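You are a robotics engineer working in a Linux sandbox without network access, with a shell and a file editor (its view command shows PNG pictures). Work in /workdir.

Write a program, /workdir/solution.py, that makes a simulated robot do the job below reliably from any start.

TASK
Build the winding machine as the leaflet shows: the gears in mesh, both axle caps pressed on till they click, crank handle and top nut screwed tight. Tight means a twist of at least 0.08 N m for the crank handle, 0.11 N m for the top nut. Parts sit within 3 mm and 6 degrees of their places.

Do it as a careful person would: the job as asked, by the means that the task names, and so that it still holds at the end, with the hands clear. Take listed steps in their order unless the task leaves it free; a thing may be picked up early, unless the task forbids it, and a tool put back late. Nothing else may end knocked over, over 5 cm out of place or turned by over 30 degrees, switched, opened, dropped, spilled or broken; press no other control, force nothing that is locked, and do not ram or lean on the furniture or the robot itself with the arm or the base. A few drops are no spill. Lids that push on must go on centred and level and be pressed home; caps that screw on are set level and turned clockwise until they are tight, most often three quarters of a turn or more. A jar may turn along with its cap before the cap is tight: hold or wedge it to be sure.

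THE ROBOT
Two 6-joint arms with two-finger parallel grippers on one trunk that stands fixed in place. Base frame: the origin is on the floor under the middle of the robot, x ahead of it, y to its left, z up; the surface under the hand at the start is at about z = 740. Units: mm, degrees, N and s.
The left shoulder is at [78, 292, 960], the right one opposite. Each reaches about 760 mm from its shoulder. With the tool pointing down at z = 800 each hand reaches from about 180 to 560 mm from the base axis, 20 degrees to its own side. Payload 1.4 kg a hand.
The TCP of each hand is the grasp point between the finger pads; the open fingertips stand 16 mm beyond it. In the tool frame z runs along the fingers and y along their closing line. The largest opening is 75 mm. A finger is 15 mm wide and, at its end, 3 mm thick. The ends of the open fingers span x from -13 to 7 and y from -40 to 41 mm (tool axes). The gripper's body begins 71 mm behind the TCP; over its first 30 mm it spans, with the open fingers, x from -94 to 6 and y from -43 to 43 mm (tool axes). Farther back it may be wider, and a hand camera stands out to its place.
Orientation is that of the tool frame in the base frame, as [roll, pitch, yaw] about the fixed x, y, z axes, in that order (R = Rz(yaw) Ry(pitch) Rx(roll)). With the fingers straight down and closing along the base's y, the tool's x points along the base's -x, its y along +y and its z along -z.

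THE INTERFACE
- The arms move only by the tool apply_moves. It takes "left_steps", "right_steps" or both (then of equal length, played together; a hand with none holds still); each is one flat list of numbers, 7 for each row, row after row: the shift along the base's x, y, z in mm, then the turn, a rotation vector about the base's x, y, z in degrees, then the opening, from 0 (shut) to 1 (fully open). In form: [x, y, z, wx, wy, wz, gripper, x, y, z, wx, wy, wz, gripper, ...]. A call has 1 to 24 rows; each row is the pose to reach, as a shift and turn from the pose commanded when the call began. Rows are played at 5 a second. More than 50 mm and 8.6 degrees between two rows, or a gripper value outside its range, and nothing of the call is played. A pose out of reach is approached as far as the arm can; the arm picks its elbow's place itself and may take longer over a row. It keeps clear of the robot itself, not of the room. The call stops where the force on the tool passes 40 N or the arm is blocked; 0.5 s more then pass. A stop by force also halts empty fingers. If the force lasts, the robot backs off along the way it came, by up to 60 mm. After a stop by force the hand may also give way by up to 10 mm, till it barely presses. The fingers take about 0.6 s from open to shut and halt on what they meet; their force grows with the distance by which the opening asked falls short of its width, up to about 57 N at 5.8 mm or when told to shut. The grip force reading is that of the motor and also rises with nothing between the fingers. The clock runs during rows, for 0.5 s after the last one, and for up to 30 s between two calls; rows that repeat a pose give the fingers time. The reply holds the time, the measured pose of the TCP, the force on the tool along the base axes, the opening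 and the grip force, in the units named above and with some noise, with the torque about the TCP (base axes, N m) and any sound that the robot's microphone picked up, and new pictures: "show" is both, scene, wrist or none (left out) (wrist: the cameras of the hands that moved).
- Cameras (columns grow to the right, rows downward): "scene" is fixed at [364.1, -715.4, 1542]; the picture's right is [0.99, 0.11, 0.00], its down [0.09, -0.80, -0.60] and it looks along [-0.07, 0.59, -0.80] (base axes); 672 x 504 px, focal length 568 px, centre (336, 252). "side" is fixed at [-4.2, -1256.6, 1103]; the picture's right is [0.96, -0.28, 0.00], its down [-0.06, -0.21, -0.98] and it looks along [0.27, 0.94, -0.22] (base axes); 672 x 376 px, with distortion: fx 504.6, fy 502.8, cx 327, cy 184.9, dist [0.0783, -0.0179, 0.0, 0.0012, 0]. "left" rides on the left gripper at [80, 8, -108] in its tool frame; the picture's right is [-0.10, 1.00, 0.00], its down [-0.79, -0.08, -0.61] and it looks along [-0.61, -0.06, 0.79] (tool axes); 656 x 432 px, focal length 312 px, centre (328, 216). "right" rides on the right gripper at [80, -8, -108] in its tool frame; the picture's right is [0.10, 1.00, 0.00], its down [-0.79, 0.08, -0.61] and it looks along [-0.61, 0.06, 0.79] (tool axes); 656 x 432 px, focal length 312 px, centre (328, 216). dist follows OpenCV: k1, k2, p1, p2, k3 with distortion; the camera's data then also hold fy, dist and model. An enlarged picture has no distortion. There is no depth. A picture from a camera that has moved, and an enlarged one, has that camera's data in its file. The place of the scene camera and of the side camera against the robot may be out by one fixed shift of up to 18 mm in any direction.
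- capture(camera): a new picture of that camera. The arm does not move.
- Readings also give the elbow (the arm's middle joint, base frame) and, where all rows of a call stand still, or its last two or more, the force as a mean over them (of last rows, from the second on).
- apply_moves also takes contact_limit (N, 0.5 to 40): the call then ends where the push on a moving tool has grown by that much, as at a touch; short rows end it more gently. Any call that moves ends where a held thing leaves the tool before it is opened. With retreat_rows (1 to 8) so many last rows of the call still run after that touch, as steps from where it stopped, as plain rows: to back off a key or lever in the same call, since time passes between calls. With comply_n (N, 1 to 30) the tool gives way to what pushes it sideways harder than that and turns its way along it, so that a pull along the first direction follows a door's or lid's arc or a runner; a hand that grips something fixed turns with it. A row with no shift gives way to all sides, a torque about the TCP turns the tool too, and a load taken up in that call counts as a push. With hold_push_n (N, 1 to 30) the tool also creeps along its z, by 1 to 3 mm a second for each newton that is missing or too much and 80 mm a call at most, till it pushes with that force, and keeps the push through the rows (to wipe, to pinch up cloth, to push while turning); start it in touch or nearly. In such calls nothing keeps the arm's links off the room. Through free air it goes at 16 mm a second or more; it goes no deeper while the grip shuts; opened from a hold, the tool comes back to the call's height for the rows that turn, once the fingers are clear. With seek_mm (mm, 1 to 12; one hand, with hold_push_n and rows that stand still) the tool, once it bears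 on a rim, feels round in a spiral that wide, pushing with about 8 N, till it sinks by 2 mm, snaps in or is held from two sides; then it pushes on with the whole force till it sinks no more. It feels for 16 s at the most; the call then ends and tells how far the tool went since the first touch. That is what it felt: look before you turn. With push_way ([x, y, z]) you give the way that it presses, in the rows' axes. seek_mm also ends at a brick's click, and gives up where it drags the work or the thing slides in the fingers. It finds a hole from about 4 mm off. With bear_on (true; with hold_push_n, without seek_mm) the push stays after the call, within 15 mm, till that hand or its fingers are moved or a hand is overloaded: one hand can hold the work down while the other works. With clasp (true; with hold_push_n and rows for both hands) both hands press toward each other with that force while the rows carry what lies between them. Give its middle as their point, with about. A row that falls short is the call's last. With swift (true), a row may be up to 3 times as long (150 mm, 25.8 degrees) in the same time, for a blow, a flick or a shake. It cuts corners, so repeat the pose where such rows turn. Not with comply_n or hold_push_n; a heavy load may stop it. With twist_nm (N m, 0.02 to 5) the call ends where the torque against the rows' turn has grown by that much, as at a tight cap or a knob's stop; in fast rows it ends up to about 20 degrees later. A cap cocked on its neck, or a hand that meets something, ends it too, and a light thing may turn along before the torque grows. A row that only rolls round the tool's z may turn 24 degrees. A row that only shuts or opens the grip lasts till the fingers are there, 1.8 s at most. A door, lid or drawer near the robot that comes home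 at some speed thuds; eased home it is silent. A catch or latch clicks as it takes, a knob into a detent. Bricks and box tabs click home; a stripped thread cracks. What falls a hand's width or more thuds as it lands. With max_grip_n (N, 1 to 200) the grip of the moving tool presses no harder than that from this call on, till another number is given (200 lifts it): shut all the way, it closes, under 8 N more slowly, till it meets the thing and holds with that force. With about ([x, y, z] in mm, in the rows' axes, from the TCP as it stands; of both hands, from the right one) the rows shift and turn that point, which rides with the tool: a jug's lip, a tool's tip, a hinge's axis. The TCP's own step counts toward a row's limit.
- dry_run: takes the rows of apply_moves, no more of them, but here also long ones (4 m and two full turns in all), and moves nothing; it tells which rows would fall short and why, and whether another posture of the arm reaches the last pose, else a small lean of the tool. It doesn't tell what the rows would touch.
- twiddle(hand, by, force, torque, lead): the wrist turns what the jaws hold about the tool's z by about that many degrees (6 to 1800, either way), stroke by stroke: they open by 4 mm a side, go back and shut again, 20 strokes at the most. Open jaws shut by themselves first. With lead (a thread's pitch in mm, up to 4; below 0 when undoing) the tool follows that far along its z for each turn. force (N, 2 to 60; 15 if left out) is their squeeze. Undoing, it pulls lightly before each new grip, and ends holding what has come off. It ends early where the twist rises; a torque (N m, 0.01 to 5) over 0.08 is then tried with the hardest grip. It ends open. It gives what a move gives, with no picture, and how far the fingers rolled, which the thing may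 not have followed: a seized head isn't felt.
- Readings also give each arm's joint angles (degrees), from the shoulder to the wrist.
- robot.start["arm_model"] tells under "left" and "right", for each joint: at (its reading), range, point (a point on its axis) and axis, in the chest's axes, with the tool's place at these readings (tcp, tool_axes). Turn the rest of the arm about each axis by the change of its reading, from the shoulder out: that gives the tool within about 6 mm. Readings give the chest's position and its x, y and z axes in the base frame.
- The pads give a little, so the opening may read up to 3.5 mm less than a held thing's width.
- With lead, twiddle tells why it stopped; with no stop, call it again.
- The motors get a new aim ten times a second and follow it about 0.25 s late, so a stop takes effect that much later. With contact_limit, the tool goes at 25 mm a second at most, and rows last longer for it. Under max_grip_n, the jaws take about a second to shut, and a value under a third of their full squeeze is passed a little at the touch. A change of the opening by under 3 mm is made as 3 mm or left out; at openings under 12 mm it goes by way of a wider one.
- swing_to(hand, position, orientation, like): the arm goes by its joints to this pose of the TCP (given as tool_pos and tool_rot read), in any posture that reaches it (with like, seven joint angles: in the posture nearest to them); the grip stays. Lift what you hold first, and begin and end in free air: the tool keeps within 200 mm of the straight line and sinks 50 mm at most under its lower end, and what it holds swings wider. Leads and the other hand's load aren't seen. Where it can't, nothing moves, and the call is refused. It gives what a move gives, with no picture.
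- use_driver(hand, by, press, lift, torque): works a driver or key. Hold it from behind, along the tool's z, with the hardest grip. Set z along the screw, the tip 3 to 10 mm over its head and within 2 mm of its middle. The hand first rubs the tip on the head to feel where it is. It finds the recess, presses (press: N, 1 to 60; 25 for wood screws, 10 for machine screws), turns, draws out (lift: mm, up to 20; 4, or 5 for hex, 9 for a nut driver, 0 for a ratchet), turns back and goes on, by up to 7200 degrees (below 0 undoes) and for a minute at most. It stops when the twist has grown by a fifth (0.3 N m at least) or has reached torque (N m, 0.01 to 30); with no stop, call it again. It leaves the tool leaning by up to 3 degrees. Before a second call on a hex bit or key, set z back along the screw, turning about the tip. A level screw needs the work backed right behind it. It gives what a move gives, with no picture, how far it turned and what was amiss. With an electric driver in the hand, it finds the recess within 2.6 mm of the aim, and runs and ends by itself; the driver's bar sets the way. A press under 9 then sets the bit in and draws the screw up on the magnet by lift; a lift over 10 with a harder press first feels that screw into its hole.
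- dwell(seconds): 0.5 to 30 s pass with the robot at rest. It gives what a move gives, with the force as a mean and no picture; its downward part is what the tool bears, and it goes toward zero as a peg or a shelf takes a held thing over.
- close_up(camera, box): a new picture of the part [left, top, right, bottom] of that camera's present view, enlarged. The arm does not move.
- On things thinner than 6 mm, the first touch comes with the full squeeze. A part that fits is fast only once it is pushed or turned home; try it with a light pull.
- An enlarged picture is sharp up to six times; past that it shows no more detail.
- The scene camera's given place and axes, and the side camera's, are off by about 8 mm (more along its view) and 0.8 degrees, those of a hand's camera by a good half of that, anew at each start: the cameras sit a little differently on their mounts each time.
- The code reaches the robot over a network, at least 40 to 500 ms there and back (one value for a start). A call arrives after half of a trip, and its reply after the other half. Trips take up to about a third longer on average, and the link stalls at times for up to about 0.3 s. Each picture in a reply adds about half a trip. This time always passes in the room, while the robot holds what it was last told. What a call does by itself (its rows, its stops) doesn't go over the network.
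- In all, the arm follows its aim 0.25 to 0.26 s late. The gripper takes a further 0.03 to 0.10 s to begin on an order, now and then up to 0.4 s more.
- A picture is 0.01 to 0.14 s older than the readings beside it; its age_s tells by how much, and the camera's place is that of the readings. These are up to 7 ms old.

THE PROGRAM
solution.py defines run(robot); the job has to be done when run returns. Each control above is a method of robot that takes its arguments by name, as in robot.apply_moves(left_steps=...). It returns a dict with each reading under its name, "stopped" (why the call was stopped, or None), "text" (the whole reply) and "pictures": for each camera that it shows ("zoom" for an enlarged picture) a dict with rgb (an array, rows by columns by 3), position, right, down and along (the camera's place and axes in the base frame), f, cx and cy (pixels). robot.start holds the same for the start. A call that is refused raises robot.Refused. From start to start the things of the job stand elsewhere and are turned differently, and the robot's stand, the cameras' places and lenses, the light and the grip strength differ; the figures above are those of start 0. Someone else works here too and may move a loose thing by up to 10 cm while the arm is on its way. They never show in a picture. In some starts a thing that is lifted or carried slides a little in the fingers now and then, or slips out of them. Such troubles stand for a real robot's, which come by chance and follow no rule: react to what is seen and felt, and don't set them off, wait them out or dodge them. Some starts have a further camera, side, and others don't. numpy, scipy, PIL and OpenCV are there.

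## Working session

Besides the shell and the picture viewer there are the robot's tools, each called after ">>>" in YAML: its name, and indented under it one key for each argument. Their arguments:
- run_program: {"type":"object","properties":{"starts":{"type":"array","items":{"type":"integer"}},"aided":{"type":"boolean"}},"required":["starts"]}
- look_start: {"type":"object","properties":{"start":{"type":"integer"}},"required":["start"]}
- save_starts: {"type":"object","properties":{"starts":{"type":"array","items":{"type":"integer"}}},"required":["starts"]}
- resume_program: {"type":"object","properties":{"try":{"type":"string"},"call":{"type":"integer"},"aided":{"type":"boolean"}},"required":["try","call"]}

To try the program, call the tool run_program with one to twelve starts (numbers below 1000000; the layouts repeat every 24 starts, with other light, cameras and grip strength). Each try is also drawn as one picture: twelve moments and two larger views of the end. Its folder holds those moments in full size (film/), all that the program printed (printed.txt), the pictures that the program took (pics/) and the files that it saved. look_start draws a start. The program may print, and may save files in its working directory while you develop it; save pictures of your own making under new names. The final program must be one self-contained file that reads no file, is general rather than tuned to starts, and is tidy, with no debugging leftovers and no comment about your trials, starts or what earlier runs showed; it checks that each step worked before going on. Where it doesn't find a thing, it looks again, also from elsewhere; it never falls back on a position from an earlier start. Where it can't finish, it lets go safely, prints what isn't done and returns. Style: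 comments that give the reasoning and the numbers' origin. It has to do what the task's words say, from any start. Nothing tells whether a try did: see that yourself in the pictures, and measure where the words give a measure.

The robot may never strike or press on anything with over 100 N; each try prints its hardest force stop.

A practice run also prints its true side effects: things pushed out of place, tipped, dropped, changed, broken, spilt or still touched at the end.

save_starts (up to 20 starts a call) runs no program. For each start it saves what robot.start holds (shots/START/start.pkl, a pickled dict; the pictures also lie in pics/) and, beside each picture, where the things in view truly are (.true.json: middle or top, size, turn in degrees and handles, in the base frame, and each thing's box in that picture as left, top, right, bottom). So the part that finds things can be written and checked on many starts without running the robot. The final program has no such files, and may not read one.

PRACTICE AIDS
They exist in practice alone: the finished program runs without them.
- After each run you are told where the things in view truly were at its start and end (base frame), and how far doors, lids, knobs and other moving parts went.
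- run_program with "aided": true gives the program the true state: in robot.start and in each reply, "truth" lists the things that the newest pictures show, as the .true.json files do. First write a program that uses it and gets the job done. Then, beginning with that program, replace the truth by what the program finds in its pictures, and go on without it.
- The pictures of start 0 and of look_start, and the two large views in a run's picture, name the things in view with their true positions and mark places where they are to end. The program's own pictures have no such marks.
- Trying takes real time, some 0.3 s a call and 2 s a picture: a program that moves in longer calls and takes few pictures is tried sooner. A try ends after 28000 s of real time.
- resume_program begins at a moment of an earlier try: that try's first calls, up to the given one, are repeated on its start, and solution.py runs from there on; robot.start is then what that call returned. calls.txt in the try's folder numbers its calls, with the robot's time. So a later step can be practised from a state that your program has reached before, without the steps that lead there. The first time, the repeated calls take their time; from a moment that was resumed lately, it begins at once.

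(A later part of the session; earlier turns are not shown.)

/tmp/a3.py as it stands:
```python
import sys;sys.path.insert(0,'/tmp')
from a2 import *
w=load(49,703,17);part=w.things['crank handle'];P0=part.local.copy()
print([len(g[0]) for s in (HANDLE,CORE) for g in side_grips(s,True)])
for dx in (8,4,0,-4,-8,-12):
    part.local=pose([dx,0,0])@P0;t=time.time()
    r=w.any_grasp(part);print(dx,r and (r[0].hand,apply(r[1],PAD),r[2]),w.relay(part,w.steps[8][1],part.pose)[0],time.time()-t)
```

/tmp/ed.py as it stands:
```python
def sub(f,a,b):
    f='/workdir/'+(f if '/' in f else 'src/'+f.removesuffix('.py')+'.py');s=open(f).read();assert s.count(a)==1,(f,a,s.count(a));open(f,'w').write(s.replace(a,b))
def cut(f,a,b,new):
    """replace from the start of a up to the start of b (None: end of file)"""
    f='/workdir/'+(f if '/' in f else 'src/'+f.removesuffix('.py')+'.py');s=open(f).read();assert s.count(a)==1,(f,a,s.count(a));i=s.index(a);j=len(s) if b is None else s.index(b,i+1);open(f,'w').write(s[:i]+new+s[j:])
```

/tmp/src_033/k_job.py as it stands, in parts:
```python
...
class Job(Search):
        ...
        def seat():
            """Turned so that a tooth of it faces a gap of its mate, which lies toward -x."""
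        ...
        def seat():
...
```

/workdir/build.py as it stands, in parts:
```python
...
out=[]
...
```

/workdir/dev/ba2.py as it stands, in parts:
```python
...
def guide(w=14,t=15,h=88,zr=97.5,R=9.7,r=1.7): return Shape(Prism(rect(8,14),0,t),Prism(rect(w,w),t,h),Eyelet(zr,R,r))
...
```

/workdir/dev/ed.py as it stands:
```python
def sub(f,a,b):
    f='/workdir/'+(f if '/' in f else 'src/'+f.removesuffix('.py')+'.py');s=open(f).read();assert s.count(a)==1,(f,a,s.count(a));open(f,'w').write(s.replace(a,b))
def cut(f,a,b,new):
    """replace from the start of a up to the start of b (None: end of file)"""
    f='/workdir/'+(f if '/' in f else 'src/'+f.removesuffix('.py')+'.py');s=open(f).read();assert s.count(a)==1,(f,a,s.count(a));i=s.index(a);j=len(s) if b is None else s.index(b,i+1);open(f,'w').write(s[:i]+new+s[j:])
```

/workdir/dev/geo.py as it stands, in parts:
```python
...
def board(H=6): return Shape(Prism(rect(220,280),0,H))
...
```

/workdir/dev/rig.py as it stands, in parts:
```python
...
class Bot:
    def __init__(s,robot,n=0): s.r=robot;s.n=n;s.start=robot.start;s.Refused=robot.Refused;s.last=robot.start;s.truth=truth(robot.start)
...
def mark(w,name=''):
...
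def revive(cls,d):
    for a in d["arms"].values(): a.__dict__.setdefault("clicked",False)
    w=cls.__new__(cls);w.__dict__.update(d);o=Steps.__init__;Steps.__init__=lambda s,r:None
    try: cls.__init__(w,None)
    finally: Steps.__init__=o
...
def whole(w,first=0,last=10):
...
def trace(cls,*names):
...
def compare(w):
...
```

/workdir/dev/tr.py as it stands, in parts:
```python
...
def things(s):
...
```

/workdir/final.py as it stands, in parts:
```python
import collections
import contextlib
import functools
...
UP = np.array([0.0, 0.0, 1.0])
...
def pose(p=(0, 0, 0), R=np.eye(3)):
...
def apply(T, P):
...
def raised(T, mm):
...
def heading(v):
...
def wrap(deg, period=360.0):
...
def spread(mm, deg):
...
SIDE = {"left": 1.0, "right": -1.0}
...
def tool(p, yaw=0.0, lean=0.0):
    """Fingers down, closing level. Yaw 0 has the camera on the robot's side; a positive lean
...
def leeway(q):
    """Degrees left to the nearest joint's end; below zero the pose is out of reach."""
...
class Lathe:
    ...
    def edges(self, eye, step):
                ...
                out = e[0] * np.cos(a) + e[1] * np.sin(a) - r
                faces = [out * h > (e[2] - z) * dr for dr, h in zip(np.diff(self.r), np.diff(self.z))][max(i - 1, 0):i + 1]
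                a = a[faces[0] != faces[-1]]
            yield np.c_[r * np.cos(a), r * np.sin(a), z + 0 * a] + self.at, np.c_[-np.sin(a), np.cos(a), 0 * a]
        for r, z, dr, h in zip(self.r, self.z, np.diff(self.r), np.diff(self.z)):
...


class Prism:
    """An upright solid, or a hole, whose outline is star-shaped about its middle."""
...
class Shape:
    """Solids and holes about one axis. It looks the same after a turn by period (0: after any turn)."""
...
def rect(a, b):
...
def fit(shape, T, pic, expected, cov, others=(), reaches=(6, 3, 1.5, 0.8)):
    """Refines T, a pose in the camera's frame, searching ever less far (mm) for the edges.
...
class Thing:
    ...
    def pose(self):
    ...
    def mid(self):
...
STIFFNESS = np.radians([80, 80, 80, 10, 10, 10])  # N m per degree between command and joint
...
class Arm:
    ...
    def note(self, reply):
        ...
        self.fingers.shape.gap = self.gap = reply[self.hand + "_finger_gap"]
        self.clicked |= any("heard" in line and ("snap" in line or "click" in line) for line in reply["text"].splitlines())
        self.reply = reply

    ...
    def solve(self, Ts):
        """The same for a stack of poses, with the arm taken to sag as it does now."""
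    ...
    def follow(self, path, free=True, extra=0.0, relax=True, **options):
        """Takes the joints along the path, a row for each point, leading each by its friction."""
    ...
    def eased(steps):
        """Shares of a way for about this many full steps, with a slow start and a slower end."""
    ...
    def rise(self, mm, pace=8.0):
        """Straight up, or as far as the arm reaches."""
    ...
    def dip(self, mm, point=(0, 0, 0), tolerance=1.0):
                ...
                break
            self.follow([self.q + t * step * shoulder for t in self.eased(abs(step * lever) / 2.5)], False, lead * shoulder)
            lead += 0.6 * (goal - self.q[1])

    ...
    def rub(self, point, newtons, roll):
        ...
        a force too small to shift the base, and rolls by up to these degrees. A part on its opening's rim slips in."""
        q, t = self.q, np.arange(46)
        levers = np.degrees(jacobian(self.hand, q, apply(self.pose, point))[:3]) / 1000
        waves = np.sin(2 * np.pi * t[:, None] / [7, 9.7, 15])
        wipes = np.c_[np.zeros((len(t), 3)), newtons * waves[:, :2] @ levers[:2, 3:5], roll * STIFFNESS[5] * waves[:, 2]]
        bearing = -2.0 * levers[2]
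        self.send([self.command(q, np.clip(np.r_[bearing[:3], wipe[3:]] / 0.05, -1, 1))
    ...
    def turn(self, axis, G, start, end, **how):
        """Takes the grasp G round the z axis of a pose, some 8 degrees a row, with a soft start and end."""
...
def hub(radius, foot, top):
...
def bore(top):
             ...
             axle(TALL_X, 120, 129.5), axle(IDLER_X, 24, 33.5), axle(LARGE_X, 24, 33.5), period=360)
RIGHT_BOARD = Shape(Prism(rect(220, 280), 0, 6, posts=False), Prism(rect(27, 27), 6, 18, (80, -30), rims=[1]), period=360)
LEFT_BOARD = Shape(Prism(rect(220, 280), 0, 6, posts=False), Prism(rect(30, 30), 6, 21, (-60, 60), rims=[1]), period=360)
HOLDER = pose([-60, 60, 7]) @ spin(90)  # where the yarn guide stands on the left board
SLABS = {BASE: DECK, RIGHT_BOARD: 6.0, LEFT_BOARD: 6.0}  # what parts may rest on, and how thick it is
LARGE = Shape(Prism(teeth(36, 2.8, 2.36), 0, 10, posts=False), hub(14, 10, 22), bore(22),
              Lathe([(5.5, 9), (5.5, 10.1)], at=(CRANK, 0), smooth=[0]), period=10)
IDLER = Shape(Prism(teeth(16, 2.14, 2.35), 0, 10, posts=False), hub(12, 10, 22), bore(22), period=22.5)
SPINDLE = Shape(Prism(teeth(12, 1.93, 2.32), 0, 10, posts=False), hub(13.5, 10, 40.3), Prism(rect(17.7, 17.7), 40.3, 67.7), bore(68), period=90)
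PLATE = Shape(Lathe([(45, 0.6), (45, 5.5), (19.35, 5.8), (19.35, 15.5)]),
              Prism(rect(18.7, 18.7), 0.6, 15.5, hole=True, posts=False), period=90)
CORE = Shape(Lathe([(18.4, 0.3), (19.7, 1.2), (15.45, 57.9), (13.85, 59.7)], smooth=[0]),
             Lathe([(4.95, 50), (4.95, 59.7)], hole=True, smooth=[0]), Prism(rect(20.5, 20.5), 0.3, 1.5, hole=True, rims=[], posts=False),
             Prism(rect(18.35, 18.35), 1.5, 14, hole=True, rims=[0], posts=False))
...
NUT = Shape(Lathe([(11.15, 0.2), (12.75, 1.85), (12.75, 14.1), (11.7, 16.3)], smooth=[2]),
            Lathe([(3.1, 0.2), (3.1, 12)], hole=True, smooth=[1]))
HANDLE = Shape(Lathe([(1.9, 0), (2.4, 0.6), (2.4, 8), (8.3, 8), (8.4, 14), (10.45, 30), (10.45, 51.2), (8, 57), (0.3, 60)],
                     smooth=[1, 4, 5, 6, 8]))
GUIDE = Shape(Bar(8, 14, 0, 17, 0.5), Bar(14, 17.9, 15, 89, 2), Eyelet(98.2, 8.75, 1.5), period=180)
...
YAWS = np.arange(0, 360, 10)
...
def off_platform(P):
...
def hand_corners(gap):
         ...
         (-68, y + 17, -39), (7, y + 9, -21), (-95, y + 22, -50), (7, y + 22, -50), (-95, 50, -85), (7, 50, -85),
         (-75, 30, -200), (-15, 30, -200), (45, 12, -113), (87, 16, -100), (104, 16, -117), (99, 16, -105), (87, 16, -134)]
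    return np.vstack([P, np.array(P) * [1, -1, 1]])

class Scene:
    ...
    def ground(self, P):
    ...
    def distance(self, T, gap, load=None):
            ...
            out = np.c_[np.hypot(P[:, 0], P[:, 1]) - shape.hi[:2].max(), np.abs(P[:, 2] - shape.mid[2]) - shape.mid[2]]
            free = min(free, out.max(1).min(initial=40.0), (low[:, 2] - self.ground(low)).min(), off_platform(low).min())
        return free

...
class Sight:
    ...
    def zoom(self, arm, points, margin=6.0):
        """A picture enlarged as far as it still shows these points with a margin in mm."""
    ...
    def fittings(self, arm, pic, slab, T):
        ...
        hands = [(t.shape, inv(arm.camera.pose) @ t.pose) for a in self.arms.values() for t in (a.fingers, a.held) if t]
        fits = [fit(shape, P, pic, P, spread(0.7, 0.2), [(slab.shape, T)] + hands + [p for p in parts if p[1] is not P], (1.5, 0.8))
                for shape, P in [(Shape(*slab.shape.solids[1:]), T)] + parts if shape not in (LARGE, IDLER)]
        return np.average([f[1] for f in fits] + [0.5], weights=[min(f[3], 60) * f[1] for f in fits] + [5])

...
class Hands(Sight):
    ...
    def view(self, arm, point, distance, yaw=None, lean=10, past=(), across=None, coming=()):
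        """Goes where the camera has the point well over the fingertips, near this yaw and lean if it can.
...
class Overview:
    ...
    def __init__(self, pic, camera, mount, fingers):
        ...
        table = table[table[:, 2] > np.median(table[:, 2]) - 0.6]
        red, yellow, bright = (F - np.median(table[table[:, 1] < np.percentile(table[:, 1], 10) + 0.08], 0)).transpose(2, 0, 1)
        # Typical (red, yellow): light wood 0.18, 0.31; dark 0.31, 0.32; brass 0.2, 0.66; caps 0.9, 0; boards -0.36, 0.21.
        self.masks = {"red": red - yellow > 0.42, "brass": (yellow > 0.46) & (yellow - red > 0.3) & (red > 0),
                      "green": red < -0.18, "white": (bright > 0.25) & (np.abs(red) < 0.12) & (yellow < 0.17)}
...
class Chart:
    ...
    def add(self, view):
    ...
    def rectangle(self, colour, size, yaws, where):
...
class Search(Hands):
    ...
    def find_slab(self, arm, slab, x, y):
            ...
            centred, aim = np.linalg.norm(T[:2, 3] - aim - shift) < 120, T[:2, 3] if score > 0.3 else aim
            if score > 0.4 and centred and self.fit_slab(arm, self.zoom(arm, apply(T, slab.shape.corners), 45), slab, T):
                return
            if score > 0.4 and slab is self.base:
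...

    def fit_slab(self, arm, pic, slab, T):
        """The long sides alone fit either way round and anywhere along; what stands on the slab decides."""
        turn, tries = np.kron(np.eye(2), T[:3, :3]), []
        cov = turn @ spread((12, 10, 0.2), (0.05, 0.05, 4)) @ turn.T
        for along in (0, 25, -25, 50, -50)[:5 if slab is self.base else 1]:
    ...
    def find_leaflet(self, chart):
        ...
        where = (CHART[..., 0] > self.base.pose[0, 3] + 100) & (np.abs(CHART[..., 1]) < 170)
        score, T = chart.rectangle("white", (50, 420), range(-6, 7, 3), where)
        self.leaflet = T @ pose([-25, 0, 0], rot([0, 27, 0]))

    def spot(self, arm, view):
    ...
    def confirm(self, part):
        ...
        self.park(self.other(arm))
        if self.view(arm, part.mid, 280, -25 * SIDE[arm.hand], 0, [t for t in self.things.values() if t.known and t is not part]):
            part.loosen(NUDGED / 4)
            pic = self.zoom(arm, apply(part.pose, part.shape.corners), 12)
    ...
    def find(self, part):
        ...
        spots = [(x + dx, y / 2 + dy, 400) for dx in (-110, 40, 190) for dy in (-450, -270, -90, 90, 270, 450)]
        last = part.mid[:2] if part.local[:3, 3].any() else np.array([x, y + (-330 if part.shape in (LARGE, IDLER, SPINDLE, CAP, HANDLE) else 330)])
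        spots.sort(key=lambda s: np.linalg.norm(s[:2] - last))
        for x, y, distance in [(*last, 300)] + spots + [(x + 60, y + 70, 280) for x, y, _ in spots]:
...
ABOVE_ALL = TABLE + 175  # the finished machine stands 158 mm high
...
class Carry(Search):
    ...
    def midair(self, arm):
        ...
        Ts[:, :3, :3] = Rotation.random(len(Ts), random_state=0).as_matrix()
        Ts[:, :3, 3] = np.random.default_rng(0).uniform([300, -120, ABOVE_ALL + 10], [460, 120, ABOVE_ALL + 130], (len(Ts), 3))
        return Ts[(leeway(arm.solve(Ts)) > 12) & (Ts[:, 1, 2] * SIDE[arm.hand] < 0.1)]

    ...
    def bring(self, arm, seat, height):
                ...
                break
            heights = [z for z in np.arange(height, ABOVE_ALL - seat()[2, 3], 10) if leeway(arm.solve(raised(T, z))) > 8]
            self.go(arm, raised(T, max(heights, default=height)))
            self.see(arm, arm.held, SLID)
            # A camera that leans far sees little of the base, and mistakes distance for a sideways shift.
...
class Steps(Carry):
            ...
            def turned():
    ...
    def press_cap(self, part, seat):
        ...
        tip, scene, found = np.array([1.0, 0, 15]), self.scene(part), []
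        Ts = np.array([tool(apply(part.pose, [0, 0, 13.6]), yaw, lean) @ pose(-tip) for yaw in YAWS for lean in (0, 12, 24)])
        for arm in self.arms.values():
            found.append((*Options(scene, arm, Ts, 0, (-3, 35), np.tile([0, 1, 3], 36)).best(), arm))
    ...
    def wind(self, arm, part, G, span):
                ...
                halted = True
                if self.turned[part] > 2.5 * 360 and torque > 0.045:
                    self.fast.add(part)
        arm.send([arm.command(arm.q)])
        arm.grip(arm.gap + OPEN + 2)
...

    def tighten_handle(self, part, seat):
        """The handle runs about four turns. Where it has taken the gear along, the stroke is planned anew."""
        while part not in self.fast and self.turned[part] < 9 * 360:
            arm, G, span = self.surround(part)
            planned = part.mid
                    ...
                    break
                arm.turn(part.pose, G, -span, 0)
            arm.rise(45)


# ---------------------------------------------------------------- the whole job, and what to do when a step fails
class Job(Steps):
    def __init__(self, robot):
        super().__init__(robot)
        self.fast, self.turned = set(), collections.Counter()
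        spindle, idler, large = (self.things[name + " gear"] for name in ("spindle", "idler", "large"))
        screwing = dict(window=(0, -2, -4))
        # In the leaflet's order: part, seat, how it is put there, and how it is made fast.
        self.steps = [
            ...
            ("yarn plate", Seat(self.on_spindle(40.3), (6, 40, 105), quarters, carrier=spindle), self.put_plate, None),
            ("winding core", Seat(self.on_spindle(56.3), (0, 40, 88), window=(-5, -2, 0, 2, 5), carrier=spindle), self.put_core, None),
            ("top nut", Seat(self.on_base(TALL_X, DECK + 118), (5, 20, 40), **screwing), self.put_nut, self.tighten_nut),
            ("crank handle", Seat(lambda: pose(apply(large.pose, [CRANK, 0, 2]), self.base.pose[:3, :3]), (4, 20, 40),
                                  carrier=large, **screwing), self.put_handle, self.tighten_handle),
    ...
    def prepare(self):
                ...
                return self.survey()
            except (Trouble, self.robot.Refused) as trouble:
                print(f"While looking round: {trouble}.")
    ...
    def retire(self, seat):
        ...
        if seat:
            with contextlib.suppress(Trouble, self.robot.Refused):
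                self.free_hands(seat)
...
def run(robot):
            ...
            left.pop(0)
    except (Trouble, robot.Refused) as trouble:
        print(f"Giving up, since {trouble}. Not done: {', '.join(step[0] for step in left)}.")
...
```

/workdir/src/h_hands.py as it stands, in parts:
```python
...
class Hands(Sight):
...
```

```bash
cd /workdir; cp -r src /tmp/src_049; PYTHONPATH=/tmp python3 - <<'E'
from ed import *
sub('a_math','import collections\n','''"""Builds the winding machine in the leaflet's order: spindle gear, idler, large gear, both axle caps, yarn plate,
winding core, top nut, crank handle, yarn guide.

The fits allow under a millimetre, while the arms' readings are millimetres and degrees off. So everything is
measured with the hands' cameras: each part has a model whose edges are fitted to enlarged pictures, and one filter
ties these sightings to the arms' errors. A part is aimed by what one picture shows of it and of its place, and
looked at again after each move. A step that fails is undone as far as needed and begun anew.
"""
import collections
''')
sub('b_shape','''                faces = [out * h > (e[2] - z) * dr for dr, h in zip(np.diff(self.r), np.diff(self.z))][max(i - 1, 0):i + 1]
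                a = a[faces[0] != faces[-1]]
''','''                faces = [out * h > (e[2] - z) * dr for dr, h in zip(np.diff(self.r), np.diff(self.z))]
                a = a[faces[max(i - 1, 0)] != faces[min(i, len(faces) - 1)]]
''')
sub('d_arm','''        self.clicked |= any("heard" in line and ("snap" in line or "click" in line) for line in reply["text"].splitlines())
''','''        sounds = [line for line in reply["text"].splitlines() if "heard" in line]
        self.clicked |= any("snap" in line or "click" in line for line in sounds)
''')
sub('d_arm','''            self.follow([self.q + t * step * shoulder for t in self.eased(abs(step * lever) / 2.5)], False, lead * shoulder)
''','''            path = [self.q + t * step * shoulder for t in self.eased(abs(step * lever) / 2.5)]
            self.follow(path, False, lead * shoulder)
''')
sub('d_arm','''        wipes = np.c_[np.zeros((len(t), 3)), newtons * waves[:, :2] @ levers[:2, 3:5], roll * STIFFNESS[5] * waves[:, 2]]
''','''        wipes = np.c_[0 * waves, newtons * waves[:, :2] @ levers[:2, 3:5], roll * STIFFNESS[5] * waves[:, 2]]
''')
sub('d_arm','''        q, t = self.q, np.arange(46)
''','''        q = self.q
''')
sub('d_arm','''        waves = np.sin(2 * np.pi * t[:, None] / [7, 9.7, 15])
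''','''        # Periods (in rows) that share no measure, so that the wipes take all directions in turn.
        waves = np.sin(2 * np.pi * np.arange(46)[:, None] / [7, 9.7, 15])
''')
cut('e_parts','RIGHT_BOARD = ','HOLDER = ','''BOARD = Prism(rect(220, 280), 0, 6, posts=False)
RIGHT_BOARD = Shape(BOARD, Prism(rect(27, 27), 6, 18, (80, -30), rims=[1]), period=360)
LEFT_BOARD = Shape(BOARD, Prism(rect(30, 30), 6, 21, (-60, 60), rims=[1]), period=360)
''')
sub('e_parts','''hub(13.5, 10, 40.3), Prism(rect(17.7, 17.7), 40.3, 67.7), bore(68), period=90)''','''hub(13.5, 10, 40.3),
                Prism(rect(17.7, 17.7), 40.3, 67.7), bore(68), period=90)''')
sub('e_parts','''smooth=[0]), Prism(rect(20.5, 20.5), 0.3''','''smooth=[0]),
             Prism(rect(20.5, 20.5), 0.3''')
sub('e_parts''',''' (10.45, 51.2), (8, 57), (0.3, 60)],
                     smooth=[1, 4, 5, 6, 8]))''',''' (10.45, 51.2), (8, 57),
                      (0.3, 60)], smooth=[1, 4, 5, 6, 8]))''')
sub('f_plan',''' (99, 16, -105), (87, 16, -134)]''',''' (99, 16, -105),
         (87, 16, -134)]''')
sub('f_plan','''            free = min(free, out.max(1).min(initial=40.0), (low[:, 2] - self.ground(low)).min(), off_platform(low).min())
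''','''            free = min(out.max(1).min(initial=free), (low[:, 2] - self.ground(low)).min(), off_platform(low).min())
''')
cut('g_sight','        fits = [fit(shape, P, pic, P, spread(0.7','        return np.average','''        hiders = [(slab.shape, T)] + hands + parts
        fits = [fit(shape, P, pic, P, spread(0.7, 0.2), [h for h in hiders if h[1] is not P], (1.5, 0.8))
                for shape, P in [(Shape(*slab.shape.solids[1:]), T.copy())] + parts if shape not in (LARGE, IDLER)]
''')
cut('i_find','        red, yellow, bright = (F','        self.masks = {"red"','''        table = np.median(table[table[:, 1] < np.percentile(table[:, 1], 10) + 0.08], 0)
        red, yellow, bright = (F - table).transpose(2, 0, 1)
        # Typical (red, yellow): light wood (0.18, 0.31), dark wood (0.31, 0.32), brass (0.2, 0.66),
        # caps (0.9, 0), boards (-0.36, 0.21). The limits lie between them.
''')
sub('i_find','''            if score > 0.4 and centred and self.fit_slab(arm, self.zoom(arm, apply(T, slab.shape.corners), 45), slab, T):
''','''            if score > 0.4 and centred and self.fit_slab(arm, slab, T):
''')
sub('i_find','def fit_slab(self, arm, pic, slab, T):','def fit_slab(self, arm, slab, T):')
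sub('i_find','''        turn, tries = np.kron(np.eye(2), T[:3, :3]), []
''','''        pic, turn, tries = self.zoom(arm, apply(T, slab.shape.corners), 45), np.kron(np.eye(2), T[:3, :3]), []
''')
sub('i_find','''        if self.view(arm, part.mid, 280, -25 * SIDE[arm.hand], 0, [t for t in self.things.values() if t.known and t is not part]):
''','''        past = [t for t in self.things.values() if t.known and t is not part]
        if self.view(arm, part.mid, 280, -25 * SIDE[arm.hand], 0, past):
''')
cut('i_find','        last = part.mid[:2] if','        spots.sort','''        # For a part that has not been seen yet, the search begins beside the base, on the side of its board.
        side = SIDE["left" if part.shape in (PLATE, CORE, NUT, GUIDE) else "right"]
        last = part.mid[:2] if part.local[:3, 3].any() else np.array([x, y + 330 * side])
''')
sub('i_find','''        score, T = chart.rectangle("white", (50, 420), range(-6, 7, 3), where)
        print('leaflet', score, T[:2, 3], heading(T[:, 0]))
''','''        T = chart.rectangle("white", (50, 420), range(-6, 7, 3), where)[1]
''')
sub('j_carry','''        Ts[:, :3, 3] = np.random.default_rng(0).uniform([300, -120, ABOVE_ALL + 10], [460, 120, ABOVE_ALL + 130], (len(Ts), 3))
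''','''        Ts[:, :3, 3] = np.random.default_rng(0).uniform([300, -120, 10], [460, 120, 130], (len(Ts), 3)) + ABOVE_ALL * UP
''')
sub('j_carry','''            heights = [z for z in np.arange(height, ABOVE_ALL - seat()[2, 3], 10) if leeway(arm.solve(raised(T, z))) > 8]
''','''            heights = [z for z in np.arange(height, ABOVE_ALL - seat()[2, 3], 10)
                       if leeway(arm.solve(raised(T, z))) > 8]
''')
sub('k_job','''        Ts = np.array([tool(apply(part.pose, [0, 0, 13.6]), yaw, lean) @ pose(-tip) for yaw in YAWS for lean in (0, 12, 24)])
''','''        top = apply(part.pose, [0, 0, 13.6])
        Ts = np.array([tool(top, yaw, lean) @ pose(-tip) for yaw in YAWS for lean in (0, 12, 24)])
''')
sub('l_run','''window=(-5, -2, 0, 2, 5), carrier=spindle), self.put_core, None),''','''window=(-5, -2, 0, 2, 5), carrier=spindle),
             self.put_core, None),''')
sub('l_run','''**screwing), self.put_nut, self.tighten_nut),''','''**screwing),
             self.put_nut, self.tighten_nut),''')
sub('k_job','def tighten_handle(self, part, seat):','def tighten_handle(self, part, _seat):')
sub('l_run','''        self.fast, self.turned = set(), collections.Counter()
''','''        self.fast, self.turned = set(), collections.Counter()
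        # What may end a step and is worth another attempt; a degenerate fit makes the filter's algebra fail.
        self.mishaps = Trouble, robot.Refused, np.linalg.LinAlgError
''')
s=open('/workdir/src/l_run.py').read()
s=s.replace('except (Trouble, self.robot.Refused) as','except self.mishaps as').replace('suppress(Trouble, self.robot.Refused)','suppress(*self.mishaps)').replace('except (Trouble, robot.Refused) as','except job.mishaps as')
open('/workdir/src/l_run.py','w').write(s)
E
python3 build.py; python3 lint.py final.py | tail -4; grep -n "print(" final.py; grep -n -i "start \|trial\|run [0-9]\|earlier" final.py | grep '#\|"""' | head
```

```text
2670 lines; long: []
unused top in press_cap
unused globals []
unused methods []
unknown attrs ['chain']
2615:                print(f"While looking round: {trouble}.")
2638:                print(f"The {name} is not home yet.")
2640:                print(f"At the {name}: {trouble}.")
2666:        print(f"Giving up, since {trouble}. Not done: {', '.join(step[0] for step in left)}.")
2669:        print("The winding machine is built.")
755:        """Shares of a way for about this many full steps, with a slow start and a slower end."""
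870:        """Takes the grasp G round the z axis of a pose, some 8 degrees a row, with a soft start and end."""
2417:        """Puts an open hand at the start of the best clockwise stroke that has room; gives arm, grasp and degrees."""
```

```bash
cd /workdir; cp final.py solution.py; cp final.py /workdir/dev/final_051.py
```

```text
(no output)
```

>>> run_program:
  starts: [30,31,32,33,35,37]

```text
start 30: the program ran to its end; ended at 2305 s after 1092 calls; force stops 0; side effects: none; picture: runs/051_start30/film.png
truly, at the start (base frame, mm): machine base middle [440.0, -132.0, 816.0], turned 62.0 degrees; large gear middle [523.0, -387.0, 757.0], turned -89.0 degrees; idler gear middle [312.0, -357.0, 756.0], turned 165.0 degrees; spindle gear middle [344.0, -459.0, 780.0], turned 138.0 degrees; yarn plate middle [564.0, 129.0, 754.0], turned -115.0 degrees; winding core middle [511.0, 301.0, 774.0], turned -177.0 degrees; yarn guide middle [526.0, 235.0, 801.0], turned 0.0 degrees; axle cap middle [566.0, -559.0, 747.0], turned -73.0 degrees; axle cap middle [426.0, -552.0, 747.0], turned 175.0 degrees; crank handle middle [429.0, -385.0, 755.0], turned 148.0 degrees; top nut middle [418.0, 194.0, 754.0], turned -54.0 degrees; machine parts board middle [466.0, 175.0, 751.0], turned -90.0 degrees; gear board middle [459.0, -424.0, 749.0], turned -89.0 degrees
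truly, at the end (base frame, mm): machine base middle [434.0, -130.0, 816.0], turned 64.0 degrees; large gear middle [467.0, -63.0, 775.0], turned 71.0 degrees; idler gear middle [432.0, -133.0, 775.0], turned 33.0 degrees; spindle gear middle [413.0, -172.0, 798.0], turned -27.0 degrees; yarn plate middle [413.0, -172.0, 812.0], turned -25.0 degrees; winding core middle [413.0, -172.0, 850.0], turned 155.0 degrees; yarn guide middle [380.0, -238.0, 801.0], turned 64.0 degrees; axle cap middle [467.0, -63.0, 794.0], turned 77.0 degrees; axle cap middle [432.0, -133.0, 794.0], turned -111.0 degrees; crank handle middle [479.0, -27.0, 796.0], turned -67.0 degrees; top nut middle [413.0, -171.0, 890.0], turned -60.0 degrees; gear board middle [459.0, -424.0, 749.0], turned -89.0 degrees; machine parts board middle [466.0, 175.0, 751.0], turned -90.0 degrees
truly, parts that move: light switch rocker turns from -7 (shut) to 7 (open) degrees: 7 at the start, 7 to 7 on the way, 7 at the end
At the yarn plate: the left arm fell 26 mm short.
At the winding core: the winding core is not where it was.
The winding machine is built.

start 31: the program ran to its end; ended at 1961 s after 919 calls; force stops 0; side effects: none; picture: runs/051_start31/film.png
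truly, at the start (base frame, mm): machine base middle [436.0, -110.0, 816.0], turned -99.0 degrees; large gear middle [532.0, -392.0, 757.0], turned 73.0 degrees; idler gear middle [306.0, -503.0, 756.0], turned -33.0 degrees; spindle gear middle [335.0, -386.0, 780.0], turned -49.0 degrees; yarn plate middle [599.0, 233.0, 754.0], turned 72.0 degrees; winding core middle [303.0, 141.0, 773.0], turned -83.0 degrees; yarn guide middle [520.0, 236.0, 801.0], turned 0.0 degrees; axle cap middle [388.0, -456.0, 753.0], turned 167.0 degrees; axle cap middle [493.0, -553.0, 750.0], turned -26.0 degrees; crank handle middle [390.0, -293.0, 749.0], turned -115.0 degrees; top nut middle [453.0, 293.0, 752.0], turned 31.0 degrees; gear board middle [452.0, -434.0, 749.0], turned -91.0 degrees; machine parts board middle [460.0, 176.0, 751.0], turned -90.0 degrees
truly, at the end (base frame, mm): machine base middle [436.0, -109.0, 816.0], turned -99.0 degrees; large gear middle [424.0, -183.0, 775.0], turned 155.0 degrees; idler gear middle [437.0, -106.0, 775.0], turned 35.0 degrees; spindle gear middle [443.0, -63.0, 798.0], turned -109.0 degrees; yarn plate middle [443.0, -63.0, 812.0], turned -107.0 degrees; winding core middle [443.0, -63.0, 850.0], turned 163.0 degrees; yarn guide middle [455.0, 9.0, 801.0], turned 80.0 degrees; axle cap middle [424.0, -183.0, 794.0], turned -164.0 degrees; axle cap middle [437.0, -106.0, 794.0], turned 115.0 degrees; crank handle middle [390.0, -167.0, 796.0], turned 101.0 degrees; top nut middle [443.0, -64.0, 890.0], turned -66.0 degrees; gear board middle [451.0, -435.0, 749.0], turned -91.0 degrees; machine parts board middle [460.0, 176.0, 751.0], turned -90.0 degrees
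truly, parts that move: light switch rocker turns from -7 (shut) to 7 (open) degrees: 7 at the start, 7 to 7 on the way, 7 at the end
The winding machine is built.

start 32: the program ran to its end; ended at 2052 s after 976 calls; force stops 0; side effects: none; picture: runs/051_start32/film.png
truly, at the start (base frame, mm): machine base middle [395.0, -118.0, 816.0], turned -9.0 degrees; large gear middle [476.0, -304.0, 757.0], turned -35.0 degrees; idler gear middle [338.0, -274.0, 757.0], turned -14.0 degrees; spindle gear middle [467.0, -486.0, 778.0], turned -57.0 degrees; yarn plate middle [374.0, 187.0, 754.0], turned -106.0 degrees; winding core middle [573.0, 281.0, 770.0], turned 117.0 degrees; yarn guide middle [441.0, 285.0, 801.0], turned 10.0 degrees; axle cap middle [271.0, -336.0, 750.0], turned 118.0 degrees; axle cap middle [567.0, -427.0, 750.0], turned -132.0 degrees; crank handle middle [241.0, -409.0, 749.0], turned -180.0 degrees; top nut middle [260.0, 196.0, 754.0], turned 105.0 degrees; gear board middle [419.0, -362.0, 749.0], turned -89.0 degrees; machine parts board middle [392.0, 215.0, 751.0], turned -80.0 degrees
truly, at the end (base frame, mm): machine base middle [394.0, -121.0, 816.0], turned -9.0 degrees; large gear middle [467.0, -133.0, 775.0], turned -136.0 degrees; idler gear middle [390.0, -120.0, 775.0], turned 151.0 degrees; spindle gear middle [348.0, -114.0, 798.0], turned -172.0 degrees; yarn plate middle [348.0, -114.0, 812.0], turned 10.0 degrees; winding core middle [348.0, -114.0, 850.0], turned -81.0 degrees; yarn guide middle [275.0, -102.0, 801.0], turned -9.0 degrees; axle cap middle [390.0, -120.0, 794.0], turned 61.0 degrees; axle cap middle [468.0, -133.0, 794.0], turned -113.0 degrees; crank handle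 middle [440.0, -159.0, 796.0], turned -151.0 degrees; top nut middle [348.0, -114.0, 890.0], turned 96.0 degrees; gear board middle [419.0, -362.0, 749.0], turned -89.0 degrees; machine parts board middle [392.0, 215.0, 751.0], turned -80.0 degrees
The winding machine is built.

start 33: the program ran to its end; ended at 2144 s after 1063 calls; force stops 0; side effects: none; picture: runs/051_start33/film.png
truly, at the start (base frame, mm): machine base middle [390.0, -76.0, 816.0], turned 163.0 degrees; large gear middle [484.0, -384.0, 757.0], turned 27.0 degrees; idler gear middle [262.0, -474.0, 755.0], turned -160.0 degrees; spindle gear middle [340.0, -323.0, 778.0], turned 140.0 degrees; yarn plate middle [303.0, 170.0, 754.0], turned 59.0 degrees; winding core middle [367.0, 294.0, 776.0], turned 150.0 degrees; yarn guide middle [482.0, 241.0, 801.0], turned -2.0 degrees; axle cap middle [318.0, -552.0, 753.0], turned -174.0 degrees; axle cap middle [555.0, -517.0, 753.0], turned -112.0 degrees; crank handle middle [304.0, -389.0, 755.0], turned 91.0 degrees; top nut middle [257.0, 265.0, 748.0], turned 83.0 degrees; machine parts board middle [420.0, 184.0, 751.0], turned -92.0 degrees; gear board middle [419.0, -443.0, 749.0], turned -89.0 degrees
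truly, at the end (base frame, mm): machine base middle [376.0, -61.0, 816.0], turned 155.0 degrees; large gear middle [309.0, -29.0, 775.0], turned -18.0 degrees; idler gear middle [379.0, -63.0, 775.0], turned -168.0 degrees; spindle gear middle [418.0, -81.0, 798.0], turned -175.0 degrees; yarn plate middle [418.0, -81.0, 812.0], turned 97.0 degrees; winding core middle [418.0, -81.0, 850.0], turned -173.0 degrees; yarn guide middle [484.0, -113.0, 801.0], turned -25.0 degrees; axle cap middle [379.0, -63.0, 794.0], turned -40.0 degrees; axle cap middle [308.0, -29.0, 794.0], turned -114.0 degrees; crank handle middle [345.0, -41.0, 796.0], turned -123.0 degrees; top nut middle [418.0, -81.0, 890.0], turned 66.0 degrees; gear board middle [419.0, -443.0, 749.0], turned -89.0 degrees; machine parts board middle [420.0, 184.0, 751.0], turned -92.0 degrees
truly, parts that move: light switch rocker turns from -7 (shut) to 7 (open) degrees: 7 at the start, 7 to 7 on the way, 7 at the end
At the large gear: the right arm was stopped in row 6 (right hand): the held thing left the tool.
The winding machine is built.

start 35: the program ran to its end; ended at 2107 s after 1035 calls; force stops 0; side effects: none; picture: runs/051_start35/film.png
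truly, at the start (base frame, mm): machine base middle [377.0, -55.0, 816.0], turned -161.0 degrees; large gear middle [488.0, -333.0, 757.0], turned -89.0 degrees; idler gear middle [363.0, -347.0, 757.0], turned -139.0 degrees; spindle gear middle [339.0, -462.0, 780.0], turned -27.0 degrees; yarn plate middle [406.0, 157.0, 754.0], turned 130.0 degrees; winding core middle [297.0, 255.0, 776.0], turned 97.0 degrees; yarn guide middle [467.0, 279.0, 801.0], turned -19.0 degrees; axle cap middle [259.0, -359.0, 747.0], turned 17.0 degrees; axle cap middle [552.0, -422.0, 753.0], turned -130.0 degrees; crank handle middle [284.0, -322.0, 755.0], turned -95.0 degrees; top nut middle [386.0, 289.0, 754.0], turned 152.0 degrees; gear board middle [424.0, -370.0, 749.0], turned -89.0 degrees; machine parts board middle [391.0, 242.0, 751.0], turned -109.0 degrees; machine leaflet middle [699.0, -49.0, 873.0], turned -90.0 degrees
truly, at the end (base frame, mm): machine base middle [376.0, -54.0, 816.0], turned -158.0 degrees; large gear middle [306.0, -82.0, 775.0], turned -144.0 degrees; idler gear middle [379.0, -53.0, 775.0], turned -1.0 degrees; spindle gear middle [419.0, -37.0, 798.0], turned -138.0 degrees; yarn plate middle [419.0, -37.0, 812.0], turned -46.0 degrees; winding core middle [419.0, -37.0, 850.0], turned -136.0 degrees; yarn guide middle [487.0, -9.0, 801.0], turned -158.0 degrees; axle cap middle [379.0, -53.0, 794.0], turned -151.0 degrees; axle cap middle [306.0, -82.0, 794.0], turned -66.0 degrees; crank handle middle [276.0, -105.0, 796.0], turned -78.0 degrees; top nut middle [418.0, -37.0, 890.0], turned 144.0 degrees; gear board middle [424.0, -370.0, 749.0], turned -89.0 degrees; machine parts board middle [391.0, 242.0, 751.0], turned -109.0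 degrees
At the large gear: the right arm was stopped in row 8 (right hand): the held thing left the tool.
The winding machine is built.

start 37: the program ran to its end; ended at 1681 s after 955 calls; force stops 0; side effects: none; picture: runs/051_start37/film.png
truly, at the start (base frame, mm): machine base middle [384.0, -54.0, 816.0], turned -1.0 degrees; large gear middle [478.0, -255.0, 757.0], turned 177.0 degrees; idler gear middle [275.0, -346.0, 757.0], turned -11.0 degrees; spindle gear middle [266.0, -227.0, 780.0], turned -68.0 degrees; yarn plate middle [366.0, 186.0, 754.0], turned -43.0 degrees; winding core middle [575.0, 349.0, 770.0], turned -83.0 degrees; yarn guide middle [462.0, 314.0, 801.0], turned -2.0 degrees; axle cap middle [396.0, -436.0, 750.0], turned 167.0 degrees; axle cap middle [440.0, -366.0, 753.0], turned -93.0 degrees; crank handle middle [555.0, -417.0, 749.0], turned 165.0 degrees; top nut middle [267.0, 229.0, 754.0], turned 136.0 degrees; gear board middle [395.0, -318.0, 749.0], turned -94.0 degrees; machine parts board middle [400.0, 256.0, 751.0], turned -92.0 degrees; machine leaflet middle [659.0, -14.0, 873.0], turned -89.0 degrees
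truly, at the end (base frame, mm): machine base middle [382.0, -55.0, 816.0], turned -1.0 degrees; large gear middle [457.0, -55.0, 775.0], turned -145.0 degrees; idler gear middle [378.0, -54.0, 775.0], turned 176.0 degrees; spindle gear middle [336.0, -55.0, 798.0], turned 113.0 degrees; yarn plate middle [336.0, -55.0, 812.0], turned 115.0 degrees; winding core middle [336.0, -55.0, 850.0], turned 25.0 degrees; yarn guide middle [262.0, -53.0, 801.0], turned 179.0 degrees; axle cap middle [378.0, -55.0, 794.0], turned -82.0 degrees; axle cap middle [457.0, -56.0, 794.0], turned -90.0 degrees; crank handle middle [425.0, -77.0, 796.0], turned 109.0 degrees; top nut middle [336.0, -54.0, 890.0], turned 125.0 degrees; gear board middle [395.0, -318.0, 749.0], turned -94.0 degrees; machine parts board middle [400.0, 256.0, 751.0], turned -92.0 degrees
The winding machine is built.
```

```bash
cd /workdir; for d in runs/049_start*; do echo "${d##*_}: $(grep '^wind' $d/log.txt | tail -4 | awk '{printf "[%s %s d%s s%s r%s] ",$2,$3,$4,$5,$6}')"; done; for d in runs/049_start*; do echo "${d##*_}: $(grep '^turned' $d/log.txt | tail -7 | awk '{printf "%s:%s ",$2,$3}')"; done; ls runs/051_start33 runs/051_start33/film
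```

```text
start14: [1400 0.025 d5.4 s0.0 r0.1] [1420 0.049 d4.4 s1.2 r0.19] [1430 0.061 d7.3 s1.3 r0.29] [1440 0.108 d12.4 s1.3 r0.34] 
start17: 
start24: [1510 0.070 d12.6 s1.8 r0.25] [1520 0.076 d16.3 s2.0 r0.28] [1530 0.094 d18.7 s2.0 r0.29] [1540 0.086 d20.6 s2.1 r0.34] 
start25: [1440 0.062 d10.1 s0.8 r0.22] [1460 0.025 d8.3 s0.0 r0.19] [1480 0.065 d18.7 s4.0 r0.33] [1490 0.084 d24.2 s2.6 r0.03] 
start26: [1440 0.049 d5.9 s0.5 r0.28] [1460 0.059 d9.2 s1.3 r0.14] [1470 0.077 d13.7 s1.7 r0.15] [1480 0.082 d13.7 s7.4 r0.24] 
start27: [1480 0.051 d14.0 s0.2 r0.27] [1490 0.055 d15.5 s0.3 r0.39] [1500 0.067 d18.8 s0.4 r0.4] [1510 0.103 d24.0 s0.4 r0.04] 
start28: [1420 0.057 d4.6 s0.2 r0.15] [1430 0.082 d8.1 s0.2 r0.2] [1440 0.097 d9.4 s0.3 r0.25] [1450 0.125 d12.1 s0.4 r0.36] 
start29: [1460 0.027 d6.3 s0.0 r0.22] [1480 0.023 d10.6 s0.0 r0.27] [1500 0.041 d15.7 s0.0 r0.35] [1510 0.065 d19.7 s9.2 r0.39] 
start34: [1480 0.081 d11.6 s0.1 r0.29] [1490 0.087 d13.3 s0.1 r0.35] [1500 0.084 d14.1 s0.1 r0.35] [1510 0.087 d14.3 s0.1 r0.14] 
start36: [1470 0.056 d11.6 s0.1 r0.23] [1480 0.069 d12.5 s0.0 r0.22] [1490 0.085 d16.5 s0.1 r0.3] [1500 0.109 d20.1 s0.3 r0.31] 
start39: [1400 0.001 d2.9 s0.0 r0.11] [1420 0.021 d2.5 s0.0 r0.08] [1440 0.027 d5.7 s0.0 r0.2] [1460 0.085 d10.4 s7.1 r0.23] 
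start43: [1460 0.075 d7.8 s0.1 r0.2] [1470 0.079 d8.2 s0.2 r0.21] [1480 0.096 d10.8 s0.2 r0.29] [1490 0.094 d10.2 s0.2 r0.27] 
start14: 1960:0.55 2100:0.29 2240:0.08 2380:-0.00 2520:-0.18 2660:-0.20 2800:-0.15 
start17: 1760:0.95 1920:0.66 2080:-0.09 2240:-0.13 2400:-0.14 2560:-0.27 2720:-0.27 
start24: 1760:1.05 1920:0.41 2080:-0.13 2240:-0.56 2400:-0.54 2560:-0.93 2720:-0.84 
start25: 2040:1.38 2160:1.39 2280:1.21 2400:1.02 2520:0.97 2640:0.94 2760:1.00 
start26: 2040:1.65 2160:1.46 2280:1.27 2400:1.21 2520:1.24 2640:1.20 2760:1.50 
start27: 2240:0.81 2400:0.59 2560:0.49 2720:0.10 2880:-0.04 3040:-0.34 3200:-0.28 
start28: 1760:2.09 1920:1.69 2080:1.02 2240:1.03 2400:0.99 2560:0.80 2720:0.88 
start29: 1760:1.04 1920:0.66 2080:0.11 2240:-0.24 2400:-0.36 2560:-0.38 2720:-0.40 
start34: 2240:0.58 2320:0.56 2400:0.59 2480:0.36 2560:0.32 2640:0.30 2720:0.51 
start36: 2240:1.20 2320:1.24 2400:1.38 2480:1.01 2560:1.11 2640:1.17 2720:1.03 
start39: 1960:1.35 2100:1.05 2240:0.97 2380:0.42 2520:0.29 2660:0.28 2800:0.41 
start43: 2040:-0.04 2160:-0.06 2280:-0.12 2400:-0.13 2520:-0.14 2640:-0.22 2760:-0.35 
runs/051_start33:
calls.txt
film
film.png
pics
printed.txt
solution.py

runs/051_start33/film:
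00_0s.png
01_62s.png
02_120s.png
03_192s.png
04_302s.png
05_475s.png
06_773s.png
07_954s.png
08_1177s.png
09_1449s.png
10_1783s.png
11_2144s.png
```

View /workdir/runs/051_start33/film.png

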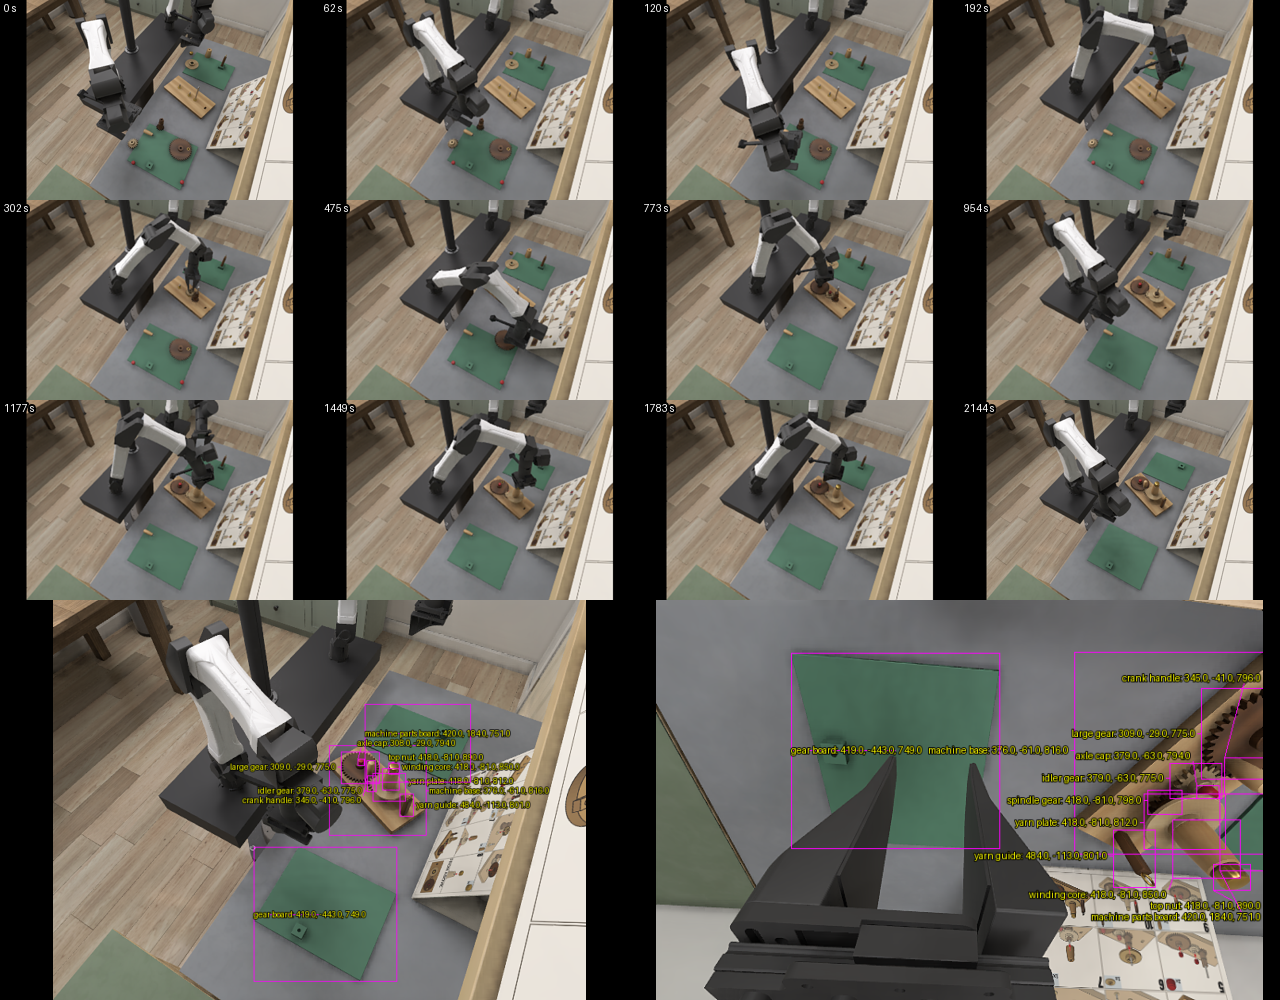

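```bash
cd /workdir; PYTHONPATH=/tmp python3 - <<'E'
from ed import *
sub('k_job','''                if self.turned[part] > 2.5 * 360 and torque > 0.045:
                    self.fast.add(part)
''','''                self.tight_strokes += self.turned[part] > 3.5 * 360 and torque > 0.045
''')
sub('k_job','''        """The handle runs about four turns. Where it has taken the gear along, the stroke is planned anew."""
        while part not in self.fast and self.turned[part] < 9 * 360:
''','''        """The handle runs four turns, and then two strokes have to find it tight. Where it has taken the gear
        along, the stroke is planned anew."""
        while self.tight_strokes < 2 and self.turned[part] < 9 * 360:
''')
sub('k_job','''                arm.turn(part.pose, G, -span, 0)
            arm.rise(45)''','''                arm.turn(part.pose, G, -span, 0)
            arm.rise(45)
        if self.tight_strokes >= 2:
            self.fast.add(part)''')
sub('l_run','self.fast, self.turned = set(), collections.Counter()','self.fast, self.turned, self.tight_strokes = set(), collections.Counter(), 0')
sub('dev/rig.py','''    w=cls.__new__(cls);w.__dict__.update(d);o''','''    w=cls.__new__(cls);w.robot=None;w.__dict__.update(d);o''')
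sub('dev/rig.py','''    try: cls.__init__(w,None)''','''    try: cls.__init__(w,w.robot or type('R',(),dict(Refused=Trouble)))''')
E
cat > solution.py <<'E'
import sys;sys.path.insert(0,'/workdir/dev')
from rig import *
trace(Carry,'take','hand_over','set_down','clasp','find','bring','enter','ease','lower','leave')
trace(Arm,'rub')
W=[None];_pull=Arm.pull;_see=Hands.see
def yaw(a,b): t=W[0].robot.truth;return wrap(t[a]['yaw']-t[b]['yaw'])
def pull(s,*a):
    r=_pull(s,*a);w=W[0]
    if w.turned[w.things['crank handle']]>1300: s.robot.close_up(camera=s.hand,box=[0,0,656,432]);print('rel',yaw('crank handle','large gear'))
    return r
def see(s,arm,t,*a):
    _see(s,arm,t,*a)
    if t.shape is NUT and s.turned[t]>0: print('nutyaw',s.turned[t],yaw('top nut','base'))
Arm.pull=pull;Hands.see=see
@guarded
def run(robot):
    w=W[0]=Job(Bot(robot))
    try: w.prepare()
    finally: mark(w);compare(w)
    whole(w)
    w.retire(None);print('ALL DONE')
E
cp solution.py dev/sol_full.py; python3 build.py; python3 /tmp/a3.py | head -2
```

```text
2672 lines; long: []
[972, 1116, 828]
8 ('right', array([-0.65,  0.  , 20.  ]), 17.8) inf 0.5512189865112305
```

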